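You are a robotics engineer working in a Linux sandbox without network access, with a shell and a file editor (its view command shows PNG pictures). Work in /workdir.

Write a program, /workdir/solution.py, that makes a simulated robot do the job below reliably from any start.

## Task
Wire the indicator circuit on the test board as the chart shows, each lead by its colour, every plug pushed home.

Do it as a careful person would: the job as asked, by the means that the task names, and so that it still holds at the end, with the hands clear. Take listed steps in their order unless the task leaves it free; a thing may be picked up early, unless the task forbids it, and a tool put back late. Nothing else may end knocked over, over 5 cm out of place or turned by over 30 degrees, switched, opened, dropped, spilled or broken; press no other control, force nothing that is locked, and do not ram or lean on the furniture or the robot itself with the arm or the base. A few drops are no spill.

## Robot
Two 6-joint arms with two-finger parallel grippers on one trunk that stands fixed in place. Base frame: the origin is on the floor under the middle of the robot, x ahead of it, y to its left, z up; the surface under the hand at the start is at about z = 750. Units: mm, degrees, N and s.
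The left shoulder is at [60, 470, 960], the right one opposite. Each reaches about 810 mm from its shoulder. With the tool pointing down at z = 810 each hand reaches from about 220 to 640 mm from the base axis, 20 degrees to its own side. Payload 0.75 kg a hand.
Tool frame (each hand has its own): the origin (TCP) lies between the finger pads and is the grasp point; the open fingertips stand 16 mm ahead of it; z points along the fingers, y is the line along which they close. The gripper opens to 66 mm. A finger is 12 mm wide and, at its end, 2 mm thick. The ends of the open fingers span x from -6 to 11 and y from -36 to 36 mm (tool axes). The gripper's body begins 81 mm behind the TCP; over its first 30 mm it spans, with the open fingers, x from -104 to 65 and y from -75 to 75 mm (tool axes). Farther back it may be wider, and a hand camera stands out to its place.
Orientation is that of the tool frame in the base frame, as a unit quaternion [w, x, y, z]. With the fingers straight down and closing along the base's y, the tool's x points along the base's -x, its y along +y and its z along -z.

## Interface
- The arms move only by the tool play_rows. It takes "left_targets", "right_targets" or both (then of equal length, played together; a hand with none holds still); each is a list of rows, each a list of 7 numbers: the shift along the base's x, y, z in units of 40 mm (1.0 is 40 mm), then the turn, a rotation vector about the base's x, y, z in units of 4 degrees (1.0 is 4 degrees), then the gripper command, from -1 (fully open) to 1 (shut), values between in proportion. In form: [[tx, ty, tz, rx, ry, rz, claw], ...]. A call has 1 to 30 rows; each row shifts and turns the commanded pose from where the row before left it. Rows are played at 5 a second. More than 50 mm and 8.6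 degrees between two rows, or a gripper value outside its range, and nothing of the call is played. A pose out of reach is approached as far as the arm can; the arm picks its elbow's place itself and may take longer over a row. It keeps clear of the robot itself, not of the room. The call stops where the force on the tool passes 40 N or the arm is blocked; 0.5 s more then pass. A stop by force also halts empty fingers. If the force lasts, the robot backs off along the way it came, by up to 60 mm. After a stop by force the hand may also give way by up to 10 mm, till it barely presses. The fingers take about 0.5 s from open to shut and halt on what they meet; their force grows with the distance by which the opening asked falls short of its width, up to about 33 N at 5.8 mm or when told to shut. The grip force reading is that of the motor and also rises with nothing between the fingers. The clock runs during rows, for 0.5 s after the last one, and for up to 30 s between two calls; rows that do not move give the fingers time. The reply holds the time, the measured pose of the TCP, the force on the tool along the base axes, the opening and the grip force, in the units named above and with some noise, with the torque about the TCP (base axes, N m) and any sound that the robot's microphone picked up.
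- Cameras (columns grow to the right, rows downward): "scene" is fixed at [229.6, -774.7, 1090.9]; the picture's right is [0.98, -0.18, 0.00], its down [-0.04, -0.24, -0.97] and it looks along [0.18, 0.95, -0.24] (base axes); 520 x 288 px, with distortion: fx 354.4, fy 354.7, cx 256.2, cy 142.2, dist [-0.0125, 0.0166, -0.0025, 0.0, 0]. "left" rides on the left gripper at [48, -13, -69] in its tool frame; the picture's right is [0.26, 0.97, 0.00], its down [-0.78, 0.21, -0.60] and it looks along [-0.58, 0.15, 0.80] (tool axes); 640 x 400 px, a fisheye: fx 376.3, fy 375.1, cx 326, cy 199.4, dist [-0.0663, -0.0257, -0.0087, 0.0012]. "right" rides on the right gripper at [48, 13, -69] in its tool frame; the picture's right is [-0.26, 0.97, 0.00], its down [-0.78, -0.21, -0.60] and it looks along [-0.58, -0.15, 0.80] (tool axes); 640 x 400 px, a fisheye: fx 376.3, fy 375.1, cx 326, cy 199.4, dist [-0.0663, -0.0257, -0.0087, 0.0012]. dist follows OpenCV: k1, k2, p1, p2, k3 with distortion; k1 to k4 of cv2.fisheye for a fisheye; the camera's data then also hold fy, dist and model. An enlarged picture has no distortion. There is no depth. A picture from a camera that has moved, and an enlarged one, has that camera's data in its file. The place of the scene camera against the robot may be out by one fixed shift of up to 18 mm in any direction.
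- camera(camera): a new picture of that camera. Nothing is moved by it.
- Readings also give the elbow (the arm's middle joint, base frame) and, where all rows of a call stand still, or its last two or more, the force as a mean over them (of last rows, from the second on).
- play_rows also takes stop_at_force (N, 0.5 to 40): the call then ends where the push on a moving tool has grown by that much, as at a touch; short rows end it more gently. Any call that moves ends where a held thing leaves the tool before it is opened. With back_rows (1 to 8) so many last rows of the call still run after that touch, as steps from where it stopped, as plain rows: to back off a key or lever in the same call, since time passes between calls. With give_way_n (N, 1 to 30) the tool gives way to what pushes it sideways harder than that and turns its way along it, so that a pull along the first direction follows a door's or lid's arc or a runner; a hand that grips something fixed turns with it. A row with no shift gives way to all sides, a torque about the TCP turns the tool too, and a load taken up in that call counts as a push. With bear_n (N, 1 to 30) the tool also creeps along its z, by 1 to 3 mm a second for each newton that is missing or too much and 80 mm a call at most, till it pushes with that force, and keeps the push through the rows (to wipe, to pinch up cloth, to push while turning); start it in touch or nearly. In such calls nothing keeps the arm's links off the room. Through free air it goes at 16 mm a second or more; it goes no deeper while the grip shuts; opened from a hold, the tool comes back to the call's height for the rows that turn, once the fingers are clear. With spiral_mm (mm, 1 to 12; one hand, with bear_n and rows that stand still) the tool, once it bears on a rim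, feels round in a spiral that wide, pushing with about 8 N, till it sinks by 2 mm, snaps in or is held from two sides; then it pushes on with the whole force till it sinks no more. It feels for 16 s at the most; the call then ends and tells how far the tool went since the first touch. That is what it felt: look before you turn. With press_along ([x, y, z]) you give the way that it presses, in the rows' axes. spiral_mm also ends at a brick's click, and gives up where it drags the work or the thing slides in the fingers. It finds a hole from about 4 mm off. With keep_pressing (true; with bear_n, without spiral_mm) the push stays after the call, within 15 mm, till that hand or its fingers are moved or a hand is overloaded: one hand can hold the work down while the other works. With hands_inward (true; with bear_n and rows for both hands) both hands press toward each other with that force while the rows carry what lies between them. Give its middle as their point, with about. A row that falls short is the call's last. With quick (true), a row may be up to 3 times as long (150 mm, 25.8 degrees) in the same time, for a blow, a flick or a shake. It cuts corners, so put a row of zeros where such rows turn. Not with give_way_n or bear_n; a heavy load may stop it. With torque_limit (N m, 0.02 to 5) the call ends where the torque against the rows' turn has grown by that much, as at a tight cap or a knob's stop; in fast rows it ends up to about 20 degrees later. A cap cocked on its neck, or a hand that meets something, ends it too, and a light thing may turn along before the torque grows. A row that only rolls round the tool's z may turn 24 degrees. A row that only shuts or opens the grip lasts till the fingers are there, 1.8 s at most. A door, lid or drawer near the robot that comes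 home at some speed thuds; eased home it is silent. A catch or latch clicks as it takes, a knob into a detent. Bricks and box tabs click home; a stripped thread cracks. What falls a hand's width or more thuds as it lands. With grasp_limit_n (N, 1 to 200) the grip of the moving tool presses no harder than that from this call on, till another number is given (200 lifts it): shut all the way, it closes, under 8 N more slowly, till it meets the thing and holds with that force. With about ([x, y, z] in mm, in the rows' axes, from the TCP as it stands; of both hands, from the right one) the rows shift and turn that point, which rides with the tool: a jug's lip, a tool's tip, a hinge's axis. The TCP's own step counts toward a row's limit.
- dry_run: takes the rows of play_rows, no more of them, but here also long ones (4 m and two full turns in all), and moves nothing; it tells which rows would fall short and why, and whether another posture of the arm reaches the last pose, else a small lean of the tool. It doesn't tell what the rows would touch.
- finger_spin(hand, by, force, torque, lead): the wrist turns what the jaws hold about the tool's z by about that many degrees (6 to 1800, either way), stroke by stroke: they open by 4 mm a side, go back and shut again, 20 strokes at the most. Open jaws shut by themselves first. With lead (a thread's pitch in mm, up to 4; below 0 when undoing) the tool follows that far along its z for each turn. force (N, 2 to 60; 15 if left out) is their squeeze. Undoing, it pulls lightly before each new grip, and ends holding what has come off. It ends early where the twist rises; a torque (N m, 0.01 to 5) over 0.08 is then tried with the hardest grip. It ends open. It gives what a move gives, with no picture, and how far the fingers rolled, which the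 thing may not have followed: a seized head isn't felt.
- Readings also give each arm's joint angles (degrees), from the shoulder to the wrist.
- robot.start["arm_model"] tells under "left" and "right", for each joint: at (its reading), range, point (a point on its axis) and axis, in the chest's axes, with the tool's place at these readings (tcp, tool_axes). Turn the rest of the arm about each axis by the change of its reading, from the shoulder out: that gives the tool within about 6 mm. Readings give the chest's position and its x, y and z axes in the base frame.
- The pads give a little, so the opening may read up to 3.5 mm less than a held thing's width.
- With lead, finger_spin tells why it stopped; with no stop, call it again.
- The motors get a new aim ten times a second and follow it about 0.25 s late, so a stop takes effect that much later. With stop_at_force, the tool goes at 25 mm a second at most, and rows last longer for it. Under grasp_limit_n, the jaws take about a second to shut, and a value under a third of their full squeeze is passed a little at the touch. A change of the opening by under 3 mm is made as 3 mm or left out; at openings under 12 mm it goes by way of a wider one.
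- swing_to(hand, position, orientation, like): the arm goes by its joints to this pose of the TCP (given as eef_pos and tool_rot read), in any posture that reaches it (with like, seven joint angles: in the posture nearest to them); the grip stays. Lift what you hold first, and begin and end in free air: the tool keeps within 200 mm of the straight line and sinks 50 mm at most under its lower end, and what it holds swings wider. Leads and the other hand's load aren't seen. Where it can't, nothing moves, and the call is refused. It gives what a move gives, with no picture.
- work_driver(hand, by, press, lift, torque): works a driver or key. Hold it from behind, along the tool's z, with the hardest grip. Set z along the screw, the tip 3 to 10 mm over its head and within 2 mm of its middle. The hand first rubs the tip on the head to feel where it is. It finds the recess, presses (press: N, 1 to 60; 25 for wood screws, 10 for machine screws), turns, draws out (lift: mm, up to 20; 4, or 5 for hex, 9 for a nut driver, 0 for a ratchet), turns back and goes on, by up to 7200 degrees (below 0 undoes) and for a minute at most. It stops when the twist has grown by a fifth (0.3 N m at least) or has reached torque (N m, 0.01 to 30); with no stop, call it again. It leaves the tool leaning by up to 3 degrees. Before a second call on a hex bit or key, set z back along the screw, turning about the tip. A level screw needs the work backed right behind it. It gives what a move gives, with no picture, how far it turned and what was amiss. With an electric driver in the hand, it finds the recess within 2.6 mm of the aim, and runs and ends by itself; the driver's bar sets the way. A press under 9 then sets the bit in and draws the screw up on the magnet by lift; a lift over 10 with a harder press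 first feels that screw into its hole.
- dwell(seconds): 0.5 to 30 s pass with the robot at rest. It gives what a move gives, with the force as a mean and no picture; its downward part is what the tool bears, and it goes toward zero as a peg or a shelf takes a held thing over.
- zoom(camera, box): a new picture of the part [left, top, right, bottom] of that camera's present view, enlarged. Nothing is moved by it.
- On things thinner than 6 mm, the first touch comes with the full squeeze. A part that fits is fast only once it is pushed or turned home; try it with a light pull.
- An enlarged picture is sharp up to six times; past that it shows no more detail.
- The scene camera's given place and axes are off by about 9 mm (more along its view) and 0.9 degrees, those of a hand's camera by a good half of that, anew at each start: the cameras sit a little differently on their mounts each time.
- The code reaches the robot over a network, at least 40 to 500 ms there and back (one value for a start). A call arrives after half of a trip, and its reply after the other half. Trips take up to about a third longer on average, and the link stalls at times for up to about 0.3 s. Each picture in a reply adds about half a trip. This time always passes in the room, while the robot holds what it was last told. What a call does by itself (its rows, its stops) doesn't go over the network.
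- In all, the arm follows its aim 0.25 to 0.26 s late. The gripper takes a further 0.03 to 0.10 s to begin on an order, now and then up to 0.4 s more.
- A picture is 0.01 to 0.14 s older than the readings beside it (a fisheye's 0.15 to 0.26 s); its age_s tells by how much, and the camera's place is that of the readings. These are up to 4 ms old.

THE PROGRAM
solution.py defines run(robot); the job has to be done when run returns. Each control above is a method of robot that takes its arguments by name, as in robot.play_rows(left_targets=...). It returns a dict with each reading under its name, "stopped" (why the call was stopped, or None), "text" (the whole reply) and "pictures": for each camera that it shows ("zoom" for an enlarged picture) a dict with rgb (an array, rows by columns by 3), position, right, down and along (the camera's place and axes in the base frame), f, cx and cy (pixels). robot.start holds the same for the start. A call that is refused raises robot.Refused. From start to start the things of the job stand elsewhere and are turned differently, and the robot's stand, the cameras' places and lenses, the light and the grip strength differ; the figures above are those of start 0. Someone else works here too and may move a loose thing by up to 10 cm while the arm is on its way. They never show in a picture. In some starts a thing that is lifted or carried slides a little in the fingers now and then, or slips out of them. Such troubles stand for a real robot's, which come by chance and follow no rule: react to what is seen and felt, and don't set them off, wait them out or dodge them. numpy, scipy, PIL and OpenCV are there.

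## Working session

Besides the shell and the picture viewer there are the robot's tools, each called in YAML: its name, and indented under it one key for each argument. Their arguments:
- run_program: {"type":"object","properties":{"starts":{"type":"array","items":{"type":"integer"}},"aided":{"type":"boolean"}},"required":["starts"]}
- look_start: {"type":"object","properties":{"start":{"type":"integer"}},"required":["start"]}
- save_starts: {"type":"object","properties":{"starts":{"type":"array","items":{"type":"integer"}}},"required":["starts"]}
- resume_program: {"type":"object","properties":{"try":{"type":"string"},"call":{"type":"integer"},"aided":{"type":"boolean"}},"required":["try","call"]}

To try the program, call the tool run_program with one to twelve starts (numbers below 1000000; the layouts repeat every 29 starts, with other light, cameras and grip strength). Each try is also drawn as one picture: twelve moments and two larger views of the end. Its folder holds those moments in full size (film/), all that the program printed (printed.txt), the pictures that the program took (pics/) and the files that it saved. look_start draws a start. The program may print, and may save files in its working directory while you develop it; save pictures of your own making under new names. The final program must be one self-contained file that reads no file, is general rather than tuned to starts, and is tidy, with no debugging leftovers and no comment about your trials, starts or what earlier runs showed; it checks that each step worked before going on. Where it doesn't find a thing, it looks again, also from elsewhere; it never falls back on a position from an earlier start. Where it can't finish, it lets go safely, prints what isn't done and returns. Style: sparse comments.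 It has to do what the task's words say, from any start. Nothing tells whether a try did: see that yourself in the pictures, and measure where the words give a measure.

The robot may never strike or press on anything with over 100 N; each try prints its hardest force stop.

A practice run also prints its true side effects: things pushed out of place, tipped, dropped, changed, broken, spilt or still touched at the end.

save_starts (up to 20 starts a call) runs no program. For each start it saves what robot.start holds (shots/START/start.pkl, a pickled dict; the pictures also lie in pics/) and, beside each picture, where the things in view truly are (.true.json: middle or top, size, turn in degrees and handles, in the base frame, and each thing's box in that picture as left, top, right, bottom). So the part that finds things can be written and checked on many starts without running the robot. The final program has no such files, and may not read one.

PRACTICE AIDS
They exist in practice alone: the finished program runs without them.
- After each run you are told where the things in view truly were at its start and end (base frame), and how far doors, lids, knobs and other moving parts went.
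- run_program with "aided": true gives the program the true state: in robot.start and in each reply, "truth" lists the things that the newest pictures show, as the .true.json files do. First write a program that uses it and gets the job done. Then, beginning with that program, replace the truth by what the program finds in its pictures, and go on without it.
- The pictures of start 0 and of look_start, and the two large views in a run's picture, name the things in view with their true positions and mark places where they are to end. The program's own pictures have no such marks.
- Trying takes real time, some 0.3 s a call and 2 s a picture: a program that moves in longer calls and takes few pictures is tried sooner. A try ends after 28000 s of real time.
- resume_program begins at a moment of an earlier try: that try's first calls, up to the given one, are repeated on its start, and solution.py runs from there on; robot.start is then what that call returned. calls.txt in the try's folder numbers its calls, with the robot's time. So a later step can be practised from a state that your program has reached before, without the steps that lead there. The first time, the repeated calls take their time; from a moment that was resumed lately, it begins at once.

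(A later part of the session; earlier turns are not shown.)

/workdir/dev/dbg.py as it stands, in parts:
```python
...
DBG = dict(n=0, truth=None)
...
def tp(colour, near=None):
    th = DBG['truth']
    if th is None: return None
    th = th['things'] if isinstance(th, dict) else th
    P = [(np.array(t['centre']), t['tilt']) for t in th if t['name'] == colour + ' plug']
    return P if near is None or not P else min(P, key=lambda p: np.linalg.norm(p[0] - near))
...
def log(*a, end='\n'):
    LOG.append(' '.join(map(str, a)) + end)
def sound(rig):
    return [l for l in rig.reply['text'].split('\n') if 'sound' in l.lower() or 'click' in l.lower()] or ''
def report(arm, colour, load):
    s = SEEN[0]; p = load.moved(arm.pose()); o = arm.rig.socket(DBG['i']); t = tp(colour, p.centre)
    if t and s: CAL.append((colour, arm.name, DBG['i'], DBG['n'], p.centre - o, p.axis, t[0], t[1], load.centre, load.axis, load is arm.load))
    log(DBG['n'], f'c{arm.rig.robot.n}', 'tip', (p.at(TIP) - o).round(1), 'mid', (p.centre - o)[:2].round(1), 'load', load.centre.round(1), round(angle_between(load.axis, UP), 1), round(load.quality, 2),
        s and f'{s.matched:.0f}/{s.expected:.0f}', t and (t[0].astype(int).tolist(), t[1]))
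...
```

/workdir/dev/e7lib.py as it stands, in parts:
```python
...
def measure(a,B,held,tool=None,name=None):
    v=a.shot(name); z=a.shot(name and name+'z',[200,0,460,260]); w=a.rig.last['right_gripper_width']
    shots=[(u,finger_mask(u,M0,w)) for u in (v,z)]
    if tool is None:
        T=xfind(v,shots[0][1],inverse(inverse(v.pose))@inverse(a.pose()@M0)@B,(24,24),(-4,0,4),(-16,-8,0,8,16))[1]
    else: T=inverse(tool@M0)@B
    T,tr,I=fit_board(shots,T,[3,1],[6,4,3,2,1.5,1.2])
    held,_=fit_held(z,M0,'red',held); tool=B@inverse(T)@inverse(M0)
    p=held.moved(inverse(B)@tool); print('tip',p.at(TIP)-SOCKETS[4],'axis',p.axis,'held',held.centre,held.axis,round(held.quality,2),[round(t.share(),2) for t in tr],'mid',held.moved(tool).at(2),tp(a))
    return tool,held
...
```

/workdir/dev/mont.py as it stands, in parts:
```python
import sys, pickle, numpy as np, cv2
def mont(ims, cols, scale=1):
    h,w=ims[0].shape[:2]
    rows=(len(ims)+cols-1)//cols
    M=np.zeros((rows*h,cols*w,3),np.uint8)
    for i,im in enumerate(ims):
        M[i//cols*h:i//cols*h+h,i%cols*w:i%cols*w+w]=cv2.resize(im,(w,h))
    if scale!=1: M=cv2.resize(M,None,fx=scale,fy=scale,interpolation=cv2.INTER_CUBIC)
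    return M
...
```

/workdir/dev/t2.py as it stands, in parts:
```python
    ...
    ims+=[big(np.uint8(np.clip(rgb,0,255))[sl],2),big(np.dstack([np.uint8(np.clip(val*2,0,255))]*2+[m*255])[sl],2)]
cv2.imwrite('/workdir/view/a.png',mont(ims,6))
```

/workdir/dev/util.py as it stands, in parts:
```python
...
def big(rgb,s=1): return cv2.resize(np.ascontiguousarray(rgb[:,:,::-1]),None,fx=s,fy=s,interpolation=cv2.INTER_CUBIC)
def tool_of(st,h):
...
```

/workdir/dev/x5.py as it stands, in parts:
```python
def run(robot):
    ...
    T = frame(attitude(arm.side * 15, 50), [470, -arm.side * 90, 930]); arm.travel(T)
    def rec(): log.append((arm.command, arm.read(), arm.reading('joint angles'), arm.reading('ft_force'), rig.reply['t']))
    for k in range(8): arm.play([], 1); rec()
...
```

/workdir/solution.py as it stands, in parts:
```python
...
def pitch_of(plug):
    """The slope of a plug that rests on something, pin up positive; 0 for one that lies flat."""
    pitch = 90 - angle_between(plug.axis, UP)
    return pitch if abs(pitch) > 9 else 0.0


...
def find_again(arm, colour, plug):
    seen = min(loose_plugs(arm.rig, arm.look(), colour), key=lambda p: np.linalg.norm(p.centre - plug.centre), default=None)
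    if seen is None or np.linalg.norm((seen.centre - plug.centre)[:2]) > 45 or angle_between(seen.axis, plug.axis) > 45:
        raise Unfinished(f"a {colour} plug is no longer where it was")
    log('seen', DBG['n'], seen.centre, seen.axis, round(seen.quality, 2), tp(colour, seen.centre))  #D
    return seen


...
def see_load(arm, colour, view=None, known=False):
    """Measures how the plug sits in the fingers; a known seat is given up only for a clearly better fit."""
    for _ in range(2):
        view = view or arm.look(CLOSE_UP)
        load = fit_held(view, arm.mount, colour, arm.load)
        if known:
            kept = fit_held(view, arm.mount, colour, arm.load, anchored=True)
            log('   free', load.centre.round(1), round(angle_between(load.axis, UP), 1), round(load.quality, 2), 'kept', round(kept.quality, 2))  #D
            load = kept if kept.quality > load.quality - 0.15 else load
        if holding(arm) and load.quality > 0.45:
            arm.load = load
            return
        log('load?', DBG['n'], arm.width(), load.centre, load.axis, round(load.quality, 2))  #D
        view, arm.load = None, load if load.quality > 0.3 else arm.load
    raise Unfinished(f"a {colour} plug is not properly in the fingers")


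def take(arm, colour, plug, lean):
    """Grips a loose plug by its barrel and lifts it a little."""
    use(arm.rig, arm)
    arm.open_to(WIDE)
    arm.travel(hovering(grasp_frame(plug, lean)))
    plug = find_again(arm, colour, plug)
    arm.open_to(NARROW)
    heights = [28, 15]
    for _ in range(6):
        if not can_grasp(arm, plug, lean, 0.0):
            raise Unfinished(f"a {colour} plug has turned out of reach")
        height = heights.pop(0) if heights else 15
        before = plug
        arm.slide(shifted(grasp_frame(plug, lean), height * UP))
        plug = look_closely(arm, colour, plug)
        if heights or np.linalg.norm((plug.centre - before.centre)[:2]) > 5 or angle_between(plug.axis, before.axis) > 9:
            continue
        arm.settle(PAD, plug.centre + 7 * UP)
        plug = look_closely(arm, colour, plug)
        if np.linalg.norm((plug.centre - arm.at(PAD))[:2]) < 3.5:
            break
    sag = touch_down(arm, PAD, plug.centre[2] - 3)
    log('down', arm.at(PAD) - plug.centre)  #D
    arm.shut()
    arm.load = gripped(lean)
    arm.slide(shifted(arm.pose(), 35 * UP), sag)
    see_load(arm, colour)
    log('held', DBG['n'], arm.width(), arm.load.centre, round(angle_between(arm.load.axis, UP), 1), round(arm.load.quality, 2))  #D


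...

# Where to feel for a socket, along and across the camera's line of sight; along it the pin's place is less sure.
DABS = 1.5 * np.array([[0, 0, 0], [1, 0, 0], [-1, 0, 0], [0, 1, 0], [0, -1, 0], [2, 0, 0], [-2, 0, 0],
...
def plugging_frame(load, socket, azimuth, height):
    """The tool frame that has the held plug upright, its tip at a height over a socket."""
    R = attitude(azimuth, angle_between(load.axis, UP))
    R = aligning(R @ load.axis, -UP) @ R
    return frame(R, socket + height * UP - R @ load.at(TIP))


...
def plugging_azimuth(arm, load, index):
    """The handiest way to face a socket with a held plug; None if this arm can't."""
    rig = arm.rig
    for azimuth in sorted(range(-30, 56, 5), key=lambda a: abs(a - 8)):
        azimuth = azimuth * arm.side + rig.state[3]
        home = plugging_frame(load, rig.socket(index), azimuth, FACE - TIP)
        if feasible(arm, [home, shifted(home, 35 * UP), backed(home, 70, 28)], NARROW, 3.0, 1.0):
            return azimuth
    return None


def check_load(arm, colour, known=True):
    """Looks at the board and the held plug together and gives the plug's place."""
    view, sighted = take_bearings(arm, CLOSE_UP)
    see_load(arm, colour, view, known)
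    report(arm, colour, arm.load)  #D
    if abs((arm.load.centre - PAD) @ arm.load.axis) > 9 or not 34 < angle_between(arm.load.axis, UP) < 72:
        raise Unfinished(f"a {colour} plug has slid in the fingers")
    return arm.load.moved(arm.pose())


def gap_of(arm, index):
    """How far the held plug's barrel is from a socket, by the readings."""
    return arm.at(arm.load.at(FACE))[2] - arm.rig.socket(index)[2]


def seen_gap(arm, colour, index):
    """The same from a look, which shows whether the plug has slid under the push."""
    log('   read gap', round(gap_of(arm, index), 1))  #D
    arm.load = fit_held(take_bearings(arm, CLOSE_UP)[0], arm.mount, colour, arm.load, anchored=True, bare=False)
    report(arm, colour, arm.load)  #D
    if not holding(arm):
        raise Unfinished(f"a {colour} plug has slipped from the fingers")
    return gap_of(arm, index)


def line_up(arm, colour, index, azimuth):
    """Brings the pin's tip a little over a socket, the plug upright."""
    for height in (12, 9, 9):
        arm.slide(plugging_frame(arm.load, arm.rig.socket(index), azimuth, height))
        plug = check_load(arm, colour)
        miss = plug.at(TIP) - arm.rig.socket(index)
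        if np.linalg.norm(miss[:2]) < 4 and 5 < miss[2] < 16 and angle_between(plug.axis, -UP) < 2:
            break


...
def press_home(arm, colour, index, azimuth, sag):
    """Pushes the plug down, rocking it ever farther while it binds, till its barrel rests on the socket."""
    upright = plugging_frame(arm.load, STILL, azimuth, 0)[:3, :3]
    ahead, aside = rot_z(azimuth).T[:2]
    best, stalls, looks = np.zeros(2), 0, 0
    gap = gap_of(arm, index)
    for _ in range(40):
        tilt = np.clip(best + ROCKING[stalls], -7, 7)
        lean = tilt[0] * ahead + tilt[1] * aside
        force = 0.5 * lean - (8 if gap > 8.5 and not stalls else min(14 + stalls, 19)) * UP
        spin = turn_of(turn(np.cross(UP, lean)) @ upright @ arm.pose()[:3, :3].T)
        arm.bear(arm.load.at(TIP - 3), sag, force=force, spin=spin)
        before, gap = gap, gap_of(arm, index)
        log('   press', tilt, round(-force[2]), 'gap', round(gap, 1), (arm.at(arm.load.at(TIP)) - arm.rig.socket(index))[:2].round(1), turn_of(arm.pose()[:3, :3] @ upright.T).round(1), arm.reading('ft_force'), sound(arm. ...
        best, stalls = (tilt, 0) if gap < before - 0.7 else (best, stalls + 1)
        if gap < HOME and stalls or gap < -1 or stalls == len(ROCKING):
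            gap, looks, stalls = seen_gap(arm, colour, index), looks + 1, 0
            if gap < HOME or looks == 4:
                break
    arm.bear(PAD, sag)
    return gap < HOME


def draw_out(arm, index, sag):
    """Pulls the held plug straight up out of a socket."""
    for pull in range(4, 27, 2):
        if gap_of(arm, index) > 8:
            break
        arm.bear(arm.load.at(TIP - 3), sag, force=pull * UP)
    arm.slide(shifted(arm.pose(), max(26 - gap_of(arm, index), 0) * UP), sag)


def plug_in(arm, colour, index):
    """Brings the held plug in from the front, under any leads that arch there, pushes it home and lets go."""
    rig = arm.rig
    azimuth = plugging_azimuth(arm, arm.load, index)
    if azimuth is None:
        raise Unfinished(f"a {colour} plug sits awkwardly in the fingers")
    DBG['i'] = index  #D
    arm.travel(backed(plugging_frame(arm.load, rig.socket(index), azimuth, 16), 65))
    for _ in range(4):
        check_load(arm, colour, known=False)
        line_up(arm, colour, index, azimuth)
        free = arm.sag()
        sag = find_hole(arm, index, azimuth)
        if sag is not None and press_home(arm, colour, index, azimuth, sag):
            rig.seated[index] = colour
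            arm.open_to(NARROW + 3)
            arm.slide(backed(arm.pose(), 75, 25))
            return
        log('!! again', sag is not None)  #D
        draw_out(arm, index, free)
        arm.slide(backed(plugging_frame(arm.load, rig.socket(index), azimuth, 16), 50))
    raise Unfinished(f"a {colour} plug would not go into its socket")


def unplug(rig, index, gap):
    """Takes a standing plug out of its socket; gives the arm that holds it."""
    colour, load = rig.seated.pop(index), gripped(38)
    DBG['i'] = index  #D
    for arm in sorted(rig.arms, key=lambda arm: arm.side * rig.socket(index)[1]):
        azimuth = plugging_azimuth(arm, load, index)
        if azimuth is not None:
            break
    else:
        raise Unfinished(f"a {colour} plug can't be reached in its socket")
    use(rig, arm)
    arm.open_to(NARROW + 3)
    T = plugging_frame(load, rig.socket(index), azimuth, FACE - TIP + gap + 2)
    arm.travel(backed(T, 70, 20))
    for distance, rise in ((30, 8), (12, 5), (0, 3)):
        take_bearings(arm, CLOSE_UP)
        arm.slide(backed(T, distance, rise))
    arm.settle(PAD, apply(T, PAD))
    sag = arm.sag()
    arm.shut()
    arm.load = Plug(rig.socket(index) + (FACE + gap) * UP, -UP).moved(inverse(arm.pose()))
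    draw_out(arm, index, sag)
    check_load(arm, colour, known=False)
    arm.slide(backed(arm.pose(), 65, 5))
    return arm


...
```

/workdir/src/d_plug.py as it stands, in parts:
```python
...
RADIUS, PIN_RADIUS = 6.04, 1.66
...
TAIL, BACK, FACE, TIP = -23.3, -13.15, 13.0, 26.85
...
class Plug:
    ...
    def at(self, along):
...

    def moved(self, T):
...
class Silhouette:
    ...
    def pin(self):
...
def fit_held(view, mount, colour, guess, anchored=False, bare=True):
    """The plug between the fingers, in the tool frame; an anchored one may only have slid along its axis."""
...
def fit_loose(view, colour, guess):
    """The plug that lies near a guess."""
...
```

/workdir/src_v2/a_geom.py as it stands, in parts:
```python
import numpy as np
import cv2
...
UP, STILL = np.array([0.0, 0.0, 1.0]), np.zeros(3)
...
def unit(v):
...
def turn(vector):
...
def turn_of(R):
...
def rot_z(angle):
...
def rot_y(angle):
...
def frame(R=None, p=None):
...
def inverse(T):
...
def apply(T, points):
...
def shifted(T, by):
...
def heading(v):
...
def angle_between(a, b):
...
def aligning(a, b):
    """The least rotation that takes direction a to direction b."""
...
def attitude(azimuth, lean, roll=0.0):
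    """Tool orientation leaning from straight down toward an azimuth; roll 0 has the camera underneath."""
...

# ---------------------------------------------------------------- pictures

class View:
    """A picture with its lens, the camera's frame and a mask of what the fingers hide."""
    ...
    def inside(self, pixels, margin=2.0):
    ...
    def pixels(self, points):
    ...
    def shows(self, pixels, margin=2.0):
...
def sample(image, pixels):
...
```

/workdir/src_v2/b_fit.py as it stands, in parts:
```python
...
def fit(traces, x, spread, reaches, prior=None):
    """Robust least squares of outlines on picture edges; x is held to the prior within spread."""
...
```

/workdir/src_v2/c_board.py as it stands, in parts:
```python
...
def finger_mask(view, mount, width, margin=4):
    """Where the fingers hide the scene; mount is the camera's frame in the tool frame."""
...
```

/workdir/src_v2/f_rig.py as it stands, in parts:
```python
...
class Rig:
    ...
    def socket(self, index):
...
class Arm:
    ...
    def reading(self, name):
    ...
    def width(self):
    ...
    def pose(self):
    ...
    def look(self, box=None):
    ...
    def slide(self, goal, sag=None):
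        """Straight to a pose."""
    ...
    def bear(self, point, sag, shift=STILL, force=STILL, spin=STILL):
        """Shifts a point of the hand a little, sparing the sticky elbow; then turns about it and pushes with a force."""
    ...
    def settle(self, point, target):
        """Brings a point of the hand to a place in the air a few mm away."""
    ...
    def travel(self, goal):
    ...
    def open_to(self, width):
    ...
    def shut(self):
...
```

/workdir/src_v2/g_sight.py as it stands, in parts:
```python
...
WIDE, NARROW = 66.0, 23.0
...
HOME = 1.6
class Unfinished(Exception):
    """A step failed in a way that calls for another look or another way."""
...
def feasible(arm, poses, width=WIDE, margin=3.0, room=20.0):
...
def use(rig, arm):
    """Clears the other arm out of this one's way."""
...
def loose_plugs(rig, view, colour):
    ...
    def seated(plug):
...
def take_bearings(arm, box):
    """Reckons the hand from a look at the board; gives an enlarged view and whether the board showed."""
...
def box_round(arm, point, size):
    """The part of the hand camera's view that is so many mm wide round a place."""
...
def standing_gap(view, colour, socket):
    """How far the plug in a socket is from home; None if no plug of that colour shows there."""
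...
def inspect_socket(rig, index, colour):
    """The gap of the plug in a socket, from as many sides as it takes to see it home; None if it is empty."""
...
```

```bash
cd /workdir
cat dev/evf.py; cd dev && time python3 evf.py 30 2>&1 | tail -12
```

```text
# evf.py RUN.. : misses / false finds of find_plugs on saved full views
from util import *
from d_plug import *
from multiprocessing import Pool
def one(job):
    run,n=job; v=saved(run,n); d=v.d
    if v.model!='fisheye' or d['load'] is not None or d['truth'] is None or n<8: return []
    out=[]; tr=true_plugs(d['truth'])
    def likely(p):
        x,y,z=apply(inverse(v.board),p); return p[2]<TABLE+110 and not (x>112 and abs(y)<250)
    for col in COLOURS:
        T=[c for k,c,t in tr if k==col and t>40 and c[2]>740]
        F=[p for p in find_plugs(v,col,likely) if TABLE-25<p.centre[2]<TABLE+110 and not any(np.linalg.norm(p.centre-c)<25 for k,c,t in tr if t<=40)]
        for c in T:
            px=v.pixels(c+np.array([[0,0,0],[22,0,0],[-22,0,0],[0,22,0],[0,-22,0.]]))
            r=np.linalg.norm(c-v.pose[:3,3])
            if v.shows(px,6).all() and r<360:
                f=[p for p in F if np.linalg.norm((p.centre-c)[:2])<22]
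                out.append(('hit' if f else 'miss',run,n,col,round(r),round(f[0].quality,2) if f else 0,px[0].round().tolist()))
        for p in F:
            if not any(np.linalg.norm((p.centre-c)[:2])<30 for c in T): out.append(('false',run,n,col,round(np.linalg.norm(p.centre-v.pose[:3,3])),round(p.quality,2),v.pixels(p.centre).round().tolist()))
    return out
if __name__=='__main__':
    jobs=[(f'{r}/{p.split("start")[1].split("/")[0]}',int(p[-7:-4])) for r in sys.argv[1:] for p in sorted(glob.glob(f'/workdir/runs/{int(r):03d}_start*/v???.pkl'))]
    R=[x for o in Pool().map(one,jobs,8) for x in o]; pickle.dump(R,open('evf.pkl','wb'))
    for col in COLOURS: print(col,{k:sum(r[0]==k and r[3]==col for r in R) for k in ('hit','miss','false')}, 'q<.8:',sum(r[0]=='hit' and r[3]==col and r[5]<.8 for r in R))
    for kind in ('miss','false'):
        ims=[]; S=[r for r in R if r[0]==kind]; S=S[::max(1,-(-len(S)//36))]
        for r in S:
            im=big(saved(r[1],r[2]).rgb); h=int(np.clip(376*32/r[4],30,110)); im=cv2.copyMakeBorder(im,120,120,120,120,0); u,w=int(r[6][0])+120,int(r[6][1])+120
            im=cv2.resize(im[w-h:w+h,u-h:u+h],(130,130)); cv2.putText(im,f'{r[1]} {r[2]} {r[3][0]}{r[5] or ""}',(2,11),0,.38,(255,0,255),1); ims.append(im)
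        if ims: cv2.imwrite(f'/workdir/view/{kind}.png',mont(ims,12))
red {'hit': 206, 'miss': 7, 'false': 37} q<.8: 24
yellow {'hit': 172, 'miss': 22, 'false': 54} q<.8: 35
green {'hit': 149, 'miss': 1, 'false': 85} q<.8: 1
blue {'hit': 300, 'miss': 28, 'false': 34} q<.8: 20
real	6m19.487s
user	12m11.201s
sys	0m8.751s
```

View /workdir/view/miss.png

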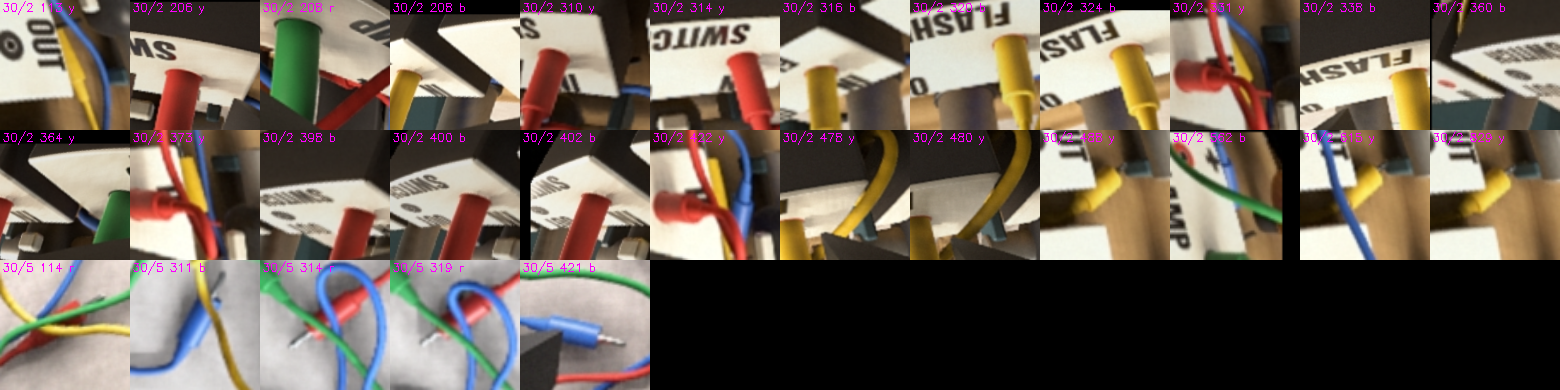

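View /workdir/view/false.png

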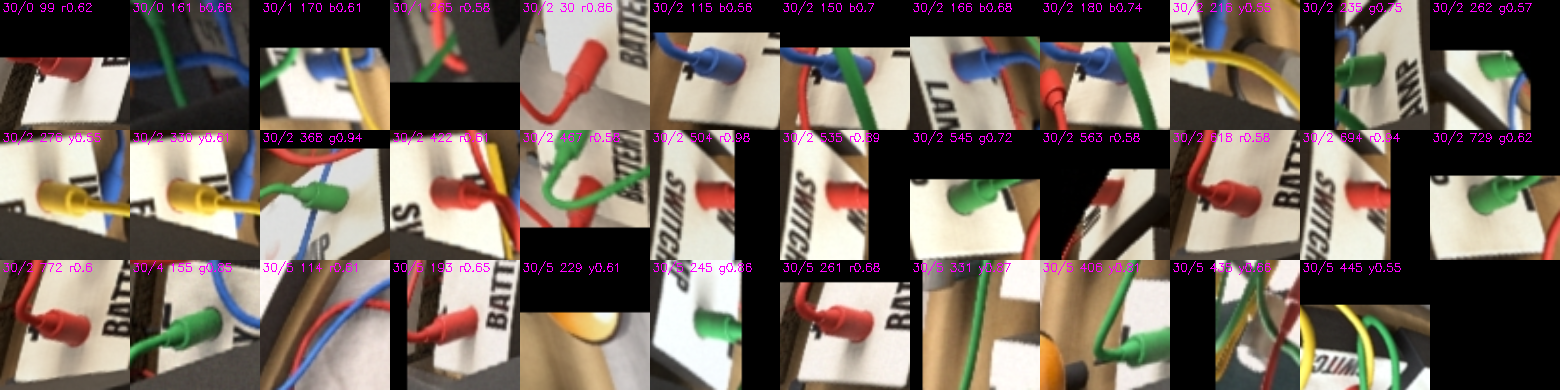

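```bash
cd /workdir/dev && cat > lay.py <<'E'
from util import *; from d_plug import *
L=pickle.load(open('L.pkl','rb')); ims=[]
for s in map(int,sys.argv[1:]):
    d=pickle.load(open(f'../shots/{s}/start.pkl','rb'))
    x,y=np.meshgrid(np.arange(540,220,-1.),np.arange(340,-340,-1.),indexing='ij'); P=np.stack([x,y+L[s]['board'][1]+30,753+0*x],-1)
    best=None
    for h in ('left','right'):
        v=View(d['pictures'][h]); px=v.pixels(P); M=inverse(tool_of(d,h))@v.pose; v.hidden=finger_mask(v,M,d[h+'_gripper_width'],0)
        ok=v.shows(px); im=sample(v.rgb,px)*v.inside(px)[...,None]
        sc=ok[60:290,120:560].mean()
        if best is None or sc>best[0]: best=sc,im
    im=big(best[1].astype(np.uint8))[:,80:600].copy(); cv2.putText(im,str(s),(4,22),0,.8,(255,0,255),2); ims.append(im)
cv2.imwrite('/workdir/view/a.png',mont(ims,3))
E
python3 lay.py 1 3 5 7 8 16 19 22 26 27 28 20
```

```text
(no output)
```

View /workdir/view/a.png

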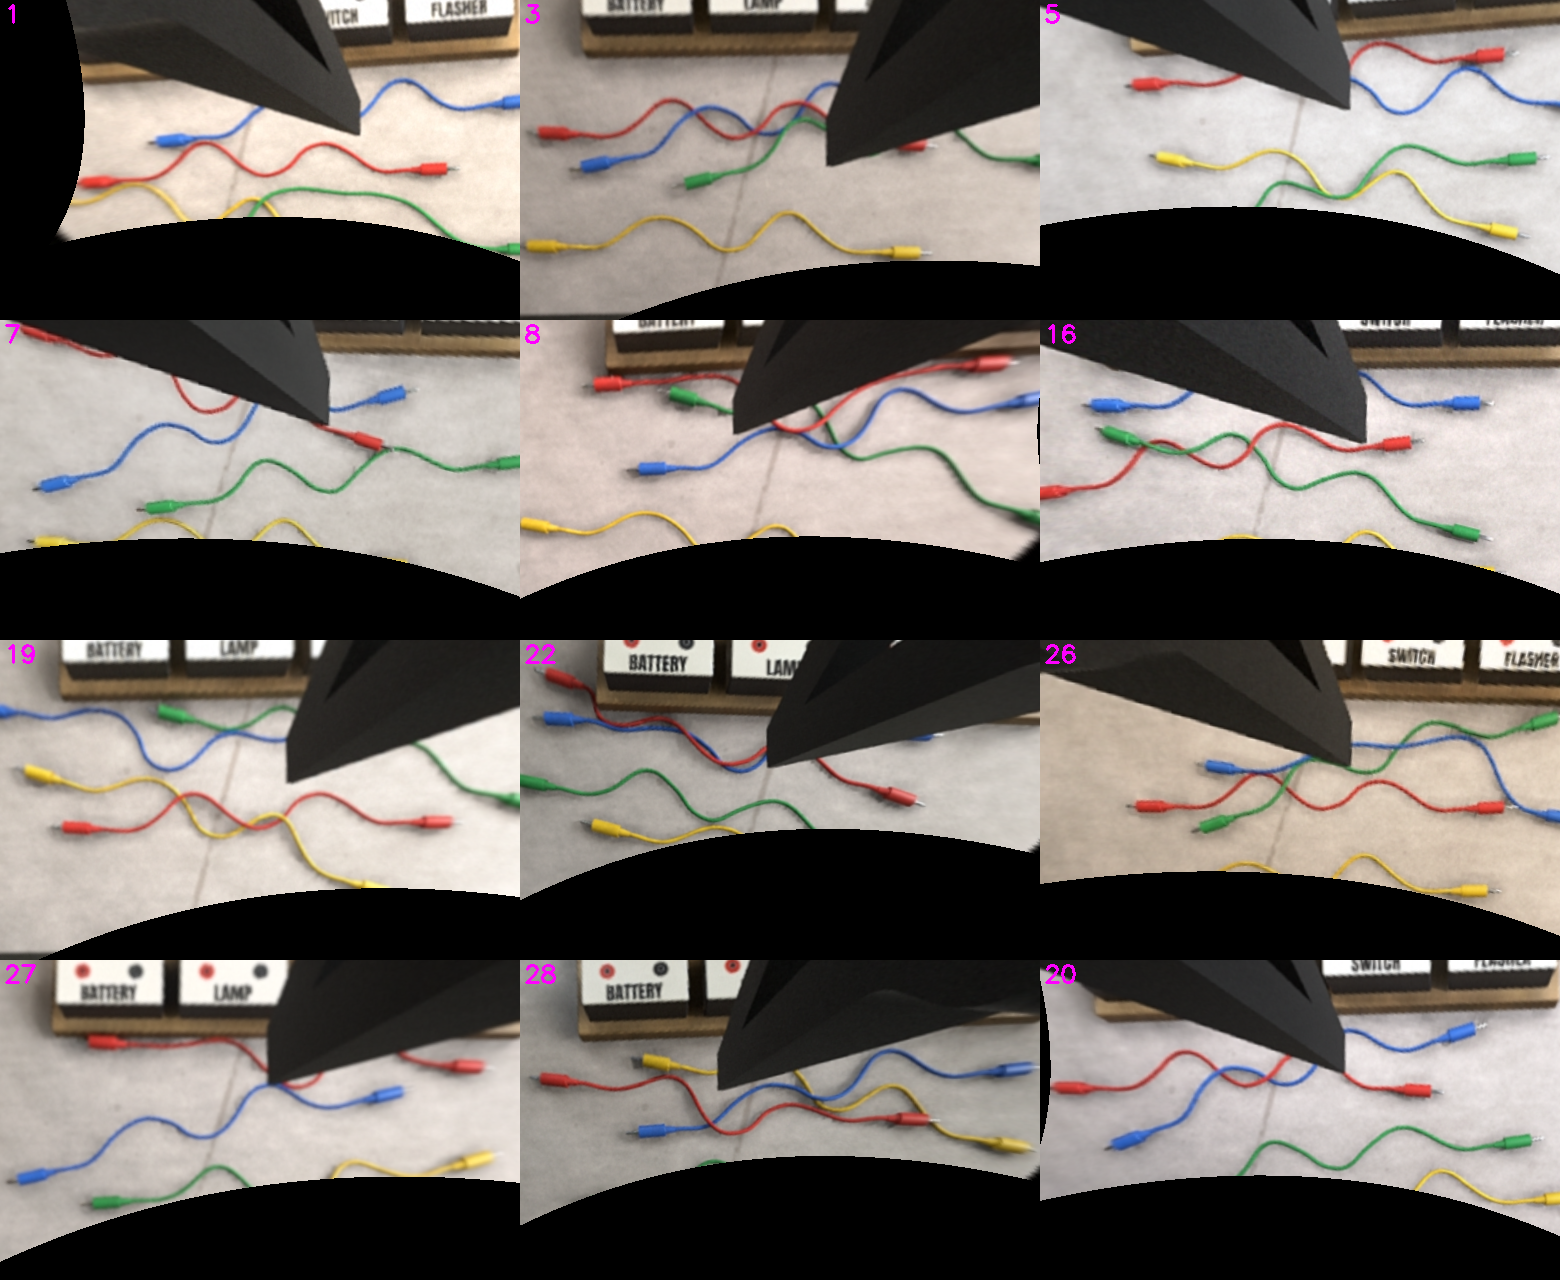

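```bash
cd /workdir && sed -i 's/^import numpy as np$/from collections import namedtuple\n\nimport numpy as np/' src/a_geom.py && cat > src/h_hand.py <<'E'
from g_sight import *

# ---------------------------------------------------------------- taking a plug

# The middle of the pads in the tool frame, and where they go along a barrel.
PAD, HOLD = np.array([2.3, 0.0, 10.9]), -2.0
CLOSE_UP = [200, 0, 460, 260]

# The fingers lean toward the pin and may stand askew of the plug; only the first two leans do for plugging in.
Grasp = namedtuple("Grasp", "cost lean skew")
GRASPS = sorted(Grasp(cost + (skew / 13) ** 2, lean, skew) for skew in (0, 10, -10, 20, -20)
                for lean, cost in ((38, 0), (34, 1), (20, 3), (10, 3.5), (0, 4), (-10, 4.5), (-20, 5)))
BEST = GRASPS[0]


def pitch_of(plug):
    """The slope of a plug that rests on something, pin up positive; 0 for one that lies flat."""
    pitch = 90 - angle_between(plug.axis, UP)
    return pitch if abs(pitch) > 9 else 0.0


def grasp_frame(plug, grasp):
    R = attitude(heading(plug.axis) + grasp.skew, grasp.lean + pitch_of(plug), 180)
    return frame(R, plug.at(HOLD) - R @ PAD)


def opening(grasp):
    return NARROW + 0.35 * abs(grasp.skew)


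def gripped(grasp):
    """Where a grasp puts the plug in the tool frame."""
    axis = rot_y(-grasp.lean)[:, 0]
    return Plug(PAD - HOLD * axis, axis)


def hovering(T):
    return shifted(T, 25 * UP - 45 * T[:3, 2])


def can_grasp(arm, plug, grasp, margin=2.0):
    T = grasp_frame(plug, grasp)
    return (feasible(arm, [shifted(T, 3 * UP), shifted(T, 15 * UP), shifted(T, 35 * UP)], opening(grasp), margin, 1.0)
            and feasible(arm, [hovering(T)], opening(grasp), 1.0, 8.0))


def best_grasp(arm, plug, margin=4.0):
    return next((grasp for grasp in GRASPS if can_grasp(arm, plug, grasp, margin)), None)


def find_again(arm, colour, plug):
    seen = min(loose_plugs(arm.rig, arm.look(), colour), key=lambda p: np.linalg.norm(p.centre - plug.centre), default=None)
    if seen is None or np.linalg.norm((seen.centre - plug.centre)[:2]) > 45 or angle_between(seen.axis, plug.axis) > 45:
        raise Unfinished(f"a {colour} plug is no longer where it was")
    log('seen', DBG['n'], seen.centre, seen.axis, round(seen.quality, 2), tp(colour, seen.centre))  #D
    return seen


def look_closely(arm, colour, plug):
    view = arm.look(CLOSE_UP)
    for first in (True, False):
        seen = fit_loose(view, colour, plug)
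        log('close', DBG['n'], seen.centre, seen.axis, round(seen.quality, 2))  #D
        if seen.quality > 0.65:
            return seen
        if first:
            plug = find_again(arm, colour, plug)
    return plug


def touch_down(arm, point, target, floor):
    """Lowers a point of the hand over a target till the hand rests on something or the point is down at a floor."""
    heights = [arm.at(point)[2]]
    while len(heights) < 14 and heights[-1] > floor and not (len(heights) > 3 and heights[-4] - heights[-1] < 1.3):
        aside = np.clip((target - arm.at(point)) * [1, 1, 0], -1.5, 1.5)
        arm.bear(point, arm.sag(), aside - 2 * UP)
        heights.append(arm.at(point)[2])
    log('touch', np.round(np.array(heights) - floor, 1), arm.reading('ft_force'))  #D


def holding(arm):
    return arm.grip > 0.9 and 9.0 < arm.width() < 12.8


def see_load(arm, colour, view=None, known=False):
    """Measures how the plug sits in the fingers; a known seat is given up only for a clearly better fit."""
    for _ in range(2):
        view = view or arm.look(CLOSE_UP)
        load = fit_held(view, arm.mount, colour, arm.load)
        if known:
            kept = fit_held(view, arm.mount, colour, arm.load, anchored=True)
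            log('   free', seat(load).round(1), round(load.quality, 2), 'kept', round(kept.quality, 2))  #D
            load = kept if kept.quality > load.quality - 0.15 else load
        if holding(arm) and load.quality > 0.45:
            arm.load = load
            return
        log('load?', DBG['n'], arm.width(), seat(load).round(1), round(load.quality, 2))  #D
        view, arm.load = None, load if load.quality > 0.3 else arm.load
    raise Unfinished(f"a {colour} plug is not properly in the fingers")


def seat(load):
    """Where the pads are along a held barrel, how deep it lies between them, and the fingers' lean toward the pin."""
    off = load.centre - PAD
    return np.array([-off @ load.axis, off @ np.cross([0, 1, 0], load.axis), 90 - angle_between(load.axis, UP)])


def well_held(load):
    along, depth, lean = seat(load)
    return -7.5 < along < 1.5 and depth > -4.5 and 29 < lean < 48


def pinch(arm, colour, plug, grasp, sag):
    """From just over a lying plug: down to the table, shut, up a little, and a look at the grip."""
    touch_down(arm, PAD, plug.at(HOLD), plug.centre[2] - 4)
    log('down', arm.at(PAD) - plug.at(HOLD))  #D
    arm.shut()
    arm.load = gripped(grasp)
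    arm.slide(shifted(arm.pose(), 35 * UP), sag)
    see_load(arm, colour)
    log('held', DBG['n'], arm.width(), seat(arm.load).round(1), round(arm.load.quality, 2), arm.rig.robot.n)  #D


def take(arm, colour, plug):
    """Grips a loose plug by its barrel and lifts it a little."""
    use(arm.rig, arm)
    grasp = best_grasp(arm, plug)
    arm.open_to(WIDE)
    arm.travel(hovering(grasp_frame(plug, grasp)))
    plug = find_again(arm, colour, plug)
    height = 28
    for _ in range(7):
        if not can_grasp(arm, plug, grasp, 0.0):
            grasp, height = best_grasp(arm, plug, 2.0), 28
            if grasp is None:
                raise Unfinished(f"a {colour} plug has turned out of reach")
        arm.open_to(opening(grasp))
        arm.slide(shifted(grasp_frame(plug, grasp), height * UP))
        before, plug = plug, look_closely(arm, colour, plug)
        if height == 15 and np.linalg.norm((plug.centre - before.centre)[:2]) < 5 and angle_between(plug.axis, before.axis) < 9:
            arm.settle(PAD, plug.at(HOLD) + 7 * UP)
            plug = look_closely(arm, colour, plug)
            if np.linalg.norm((plug.at(HOLD) - arm.at(PAD))[:2]) < 3.5:
                log('grasp', grasp)  #D
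                return pinch(arm, colour, plug, grasp, arm.sag())
        height = 15
    raise Unfinished(f"a {colour} plug does not lie still")


def set_down(arm, place, grasp):
    """Brings the held plug to rest on the table; gives the arm's sag."""
    R = grasp_frame(place, grasp)[:3, :3]
    T = frame(R, place.centre - R @ arm.load.centre)
    T = shifted(T, max(place.centre[2] - RADIUS - apply(T, arm.load.at(np.array([TAIL, TIP])))[:, 2].min(), 0) * UP)
    arm.travel(shifted(T, 30 * UP))
    arm.slide(shifted(T, 9 * UP))
    sag = arm.sag()
    touch_down(arm, arm.load.centre, arm.at(arm.load.centre), place.centre[2] - 8)
    return sag


def lay_down(arm, place, grasp):
    sag = set_down(arm, place, grasp)
    arm.open_to(NARROW)
    arm.slide(shifted(arm.pose(), 50 * UP), sag)


def regrip(arm, colour, place, grasp):
    """Sets the held plug down and leans the barely opened fingers round it, so that its lead can't swing it away."""
    sag = set_down(arm, place, grasp)
    plug = Plug(arm.at(arm.load.centre), place.axis)
    arm.open_to(17)
    for lean in np.linspace(grasp.lean, BEST.lean, int(abs(BEST.lean - grasp.lean) / 20) + 2)[1:]:
        arm.slide(grasp_frame(plug, BEST._replace(lean=lean)), sag)
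        log('   lean', round(lean), (arm.at(PAD) - plug.at(HOLD)).round(1))  #D
    for _ in range(3):
        plug = look_closely(arm, colour, plug)
        miss = (plug.at(HOLD) - arm.at(PAD)) * [1, 1, 0]
        if np.linalg.norm(miss) < 2.5:
            break
        arm.bear(PAD, sag, miss + 2 * UP)
    pinch(arm, colour, plug, BEST, sag)


# ---------------------------------------------------------------- plugging in

# Where to feel for a socket, along and across the camera's line of sight; along it the pin's place is less sure.
DABS = 1.5 * np.array([[0, 0, 0], [0, 0, 0], [1, 0, 0], [-1, 0, 0], [0, 1, 0], [0, -1, 0], [2, 0, 0], [-2, 0, 0]])
# Tilts, ahead and aside, to try on a pin that binds.
ROCKING = np.array([[0, 0], [2, 0], [-2, 0], [0, 2], [0, -2], [4, 1], [-4, -1], [2, -2], [-2, 2], [6, 0], [-6, 0]])


def plugging_frame(load, socket, azimuth, height):
    """The tool frame that has the held plug upright, its tip at a height over a socket."""
    R = attitude(azimuth, angle_between(load.axis, UP))
    R = aligning(R @ load.axis, -UP) @ R
    return frame(R, socket + height * UP - R @ load.at(TIP))


def backed(T, distance, rise=0.0):
    return shifted(T, rise * UP - distance * unit(T[:3, 2] * [1, 1, 0]))


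def plugging_azimuth(arm, load, index, margin=3.0):
    """The handiest way to face a socket with a held plug; None if this arm can't."""
    rig = arm.rig
    for azimuth in sorted(range(-30, 56, 5), key=lambda a: abs(a - 8)):
        azimuth = azimuth * arm.side + rig.state[3]
        home = plugging_frame(load, rig.socket(index), azimuth, FACE - TIP)
        if feasible(arm, [home, shifted(home, 35 * UP), backed(home, 70, 28)], NARROW, margin, 1.0):
            return azimuth
    return None


def check_load(arm, colour, known=True):
    """Looks at the board and the held plug together and gives the plug's place."""
    see_load(arm, colour, take_bearings(arm, CLOSE_UP)[0], known)
    report(arm, colour, arm.load)  #D
    along, _, lean = seat(arm.load)
    if not (-10 < along < 3.5 and 24 < lean < 56):
        raise Unfinished(f"a {colour} plug has slid in the fingers")
    return arm.load.moved(arm.pose())


def gap_of(arm, index):
    """How far the held plug's barrel is from a socket, by the readings."""
    return arm.at(arm.load.at(FACE))[2] - arm.rig.socket(index)[2]


def still_upright(arm, colour, index):
    """Looks at the plug as it bears on the board: it may have slid along the fingers, but not have tipped or strayed."""
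    log('   read gap', round(gap_of(arm, index), 1))  #D
    load = fit_held(take_bearings(arm, CLOSE_UP)[0], arm.mount, colour, arm.load, anchored=True, bare=False)
    report(arm, colour, load)  #D
    if not holding(arm):
        raise Unfinished(f"a {colour} plug has slipped from the fingers")
    if load.quality < 0.4:
        return False
    arm.load = load
    return np.linalg.norm((arm.at(load.at(TIP)) - arm.rig.socket(index))[:2]) < 7


def line_up(arm, colour, index, azimuth):
    """Brings the pin's tip a little over a socket, the plug upright."""
    for height in (12, 9, 9):
        arm.slide(plugging_frame(arm.load, arm.rig.socket(index), azimuth, height))
        plug = check_load(arm, colour)
        miss = plug.at(TIP) - arm.rig.socket(index)
        if np.linalg.norm(miss[:2]) < 4 and 5 < miss[2] < 16 and angle_between(plug.axis, -UP) < 2:
            break


def dab(arm, spot, sag):
    """Sets the pin down on a spot; tells whether it sinks in."""
    tip = arm.load.at(TIP)
    for step in range(4):
        miss = spot + 3.5 * UP - arm.at(tip)
        if step and np.linalg.norm(miss[:2]) < 0.8 and abs(miss[2]) < 1.5:
            break
        arm.bear(tip, sag, miss)
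        sag += 0.5 * (arm.sag() - sag) * (step > 0)
    trace = [arm.at(tip) - spot]  #D
    arm.bear(tip, sag, spot - 0.5 * UP - arm.at(tip), -2 * UP)
    for _ in range(4):
        before = arm.at(tip)[2]
        trace.append(arm.at(tip) - spot)  #D
        if before < spot[2] - 4:
            break
        arm.bear(tip, sag, force=-4 * UP)
        if arm.at(tip)[2] > min(before - 0.6, spot[2] - 1.5):
            break
    log('   dab', *[t.round(1) for t in trace], (arm.at(tip) - spot).round(1))  #D
    return arm.at(tip)[2] < spot[2] - 4


def find_hole(arm, colour, index, azimuth, sag):
    """Dabs the pin on and round a socket's place. The first miss shows how far along the line of sight the tip is."""
    for count, offset in enumerate(DABS @ rot_z(azimuth).T):
        if dab(arm, arm.rig.socket(index) + offset, sag):
            return True
        if count == 0:
            if not still_upright(arm, colour, index):
                break
            tip = arm.load.at(TIP)
            sight = unit(tip - arm.mount[:3, 3])
            farther = (arm.rig.socket(index) - arm.at(tip))[2] / (arm.pose()[2, :3] @ sight)
            log('   farther', round(farther, 1))  #D
            arm.load = arm.load.moved(frame(p=np.clip(0.7 * farther, -4, 4) * sight))
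    return False


def press_home(arm, colour, index, azimuth, sag):
    """Pushes the plug down, rocking it ever farther while it binds, till its barrel rests on the socket."""
    upright = plugging_frame(arm.load, STILL, azimuth, 0)[:3, :3]
    ahead, aside = rot_z(azimuth).T[:2]
    best, stalls, looks, home = np.zeros(2), 0, 0, False
    gap = gap_of(arm, index)
    for _ in range(40):
        tilt = np.clip(best + ROCKING[stalls], -7, 7)
        lean = tilt[0] * ahead + tilt[1] * aside
        force = 0.5 * lean - (8 if gap > 8.5 and not stalls else min(14 + stalls, 19)) * UP
        spin = turn_of(turn(np.cross(UP, lean)) @ upright @ arm.pose()[:3, :3].T)
        arm.bear(arm.load.at(TIP - 3), sag, force=force, spin=spin)
        before, gap = gap, gap_of(arm, index)
        log('   press', tilt, round(-force[2]), 'gap', round(gap, 1), (arm.at(arm.load.at(TIP)) - arm.rig.socket(index))[:2].round(1), turn_of(arm.pose()[:3, :3] @ upright.T).round(1), arm.reading('ft_force'), sound(arm.rig))  #D
        best, stalls = (tilt, 0) if gap < before - 0.7 else (best, stalls + 1)
        if gap < HOME and stalls or gap < -1 or stalls == len(ROCKING) or gap > 9.5 and stalls > 1:
            if not still_upright(arm, colour, index):
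                break
            gap, looks, stalls = gap_of(arm, index), looks + 1, 0
            home = gap < HOME
            if home or looks == 3:
                break
    arm.bear(PAD, sag)
    return home


def draw_out(arm, index, sag):
    """Pulls the held plug straight up out of a socket."""
    for pull in range(4, 27, 2):
        if gap_of(arm, index) > 8:
            break
        arm.bear(arm.load.at(TIP - 3), sag, force=pull * UP)
    arm.slide(shifted(arm.pose(), max(26 - gap_of(arm, index), 0) * UP), sag)


def let_go(arm, colour, index):
    """Leaves a plug in its socket and looks back at it."""
    rig = arm.rig
    rig.seated[index] = colour
    arm.open_to(NARROW + 3)
    arm.slide(backed(arm.pose(), 75, 25))
    view = take_bearings(arm, box_round(arm, rig.socket(index) + 12 * UP, 90))[0]
    if standing_gap(view, colour, rig.socket(index)) is None and inspect_socket(rig, index, colour) is None:
        del rig.seated[index]
        raise Unfinished(f"a {colour} plug did not stay in its socket")


def plug_in(arm, colour, index):
    """Brings the held plug in from the front, under any leads that arch there, pushes it home and lets go."""
    rig = arm.rig
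    azimuth = plugging_azimuth(arm, arm.load, index, 1.0)
    if azimuth is None:
        raise Unfinished(f"a {colour} plug sits awkwardly in the fingers")
    DBG['i'] = index  #D
    arm.travel(backed(plugging_frame(arm.load, rig.socket(index), azimuth, 16), 65))
    for _ in range(3):
        check_load(arm, colour, known=False)
        line_up(arm, colour, index, azimuth)
        sag = arm.sag()
        if find_hole(arm, colour, index, azimuth, sag) and press_home(arm, colour, index, azimuth, sag):
            return let_go(arm, colour, index)
        log('!! again', rig.robot.n)  #D
        draw_out(arm, index, sag)
        arm.slide(backed(plugging_frame(arm.load, rig.socket(index), azimuth, 16), 50))
    raise Unfinished(f"a {colour} plug would not go into its socket")


def unplug(rig, index, gap):
    """Takes a standing plug out of its socket; gives the arm that holds it."""
    colour, load = rig.seated.pop(index), gripped(BEST)
    DBG['i'] = index  #D
    for arm in sorted(rig.arms, key=lambda arm: arm.side * rig.socket(index)[1]):
        azimuth = plugging_azimuth(arm, load, index)
        if azimuth is not None:
            break
    else:
        raise Unfinished(f"a {colour} plug can't be reached in its socket")
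    use(rig, arm)
    arm.open_to(NARROW + 3)
    T = plugging_frame(load, rig.socket(index), azimuth, FACE - TIP + gap)
    arm.travel(backed(T, 70, 20))
    for distance, rise in ((30, 8), (12, 5), (0, 3)):
        take_bearings(arm, CLOSE_UP)
        arm.slide(backed(T, distance, rise))
    arm.settle(PAD, apply(T, PAD))
    sag = arm.sag()
    arm.shut()
    arm.load = Plug(rig.socket(index) + (FACE + gap) * UP, -UP).moved(inverse(arm.pose()))
    draw_out(arm, index, sag)
    arm.slide(backed(arm.pose(), 65, 5))
    see_load(arm, colour)
    return arm
E
python3 - <<'E'
import numpy as np,sys
sys.path.insert(0,'/workdir/src')
from h_hand import *
g=gripped(BEST); print(g.centre,g.axis,seat(g), seat(Plug([0.41,-0.45,14.32],g.axis)), GRASPS[:10])
E
```

```text
[ 3.87602151  0.         12.13132295] [0.78801075 0.         0.61566148] [-2.00000000e+00  5.00019872e-19  3.80000000e+01] [-0.61622192 -3.85859697 38.        ] [Grasp(cost=0.0, lean=38, skew=0), Grasp(cost=0.591715976331361, lean=38, skew=-10), Grasp(cost=0.591715976331361, lean=38, skew=10), Grasp(cost=1.0, lean=34, skew=0), Grasp(cost=1.5917159763313609, lean=34, skew=-10), Grasp(cost=1.5917159763313609, lean=34, skew=10), Grasp(cost=2.366863905325444, lean=38, skew=-20), Grasp(cost=2.366863905325444, lean=38, skew=20), Grasp(cost=3.0, lean=20, skew=0), Grasp(cost=3.366863905325444, lean=34, skew=-20)]
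```

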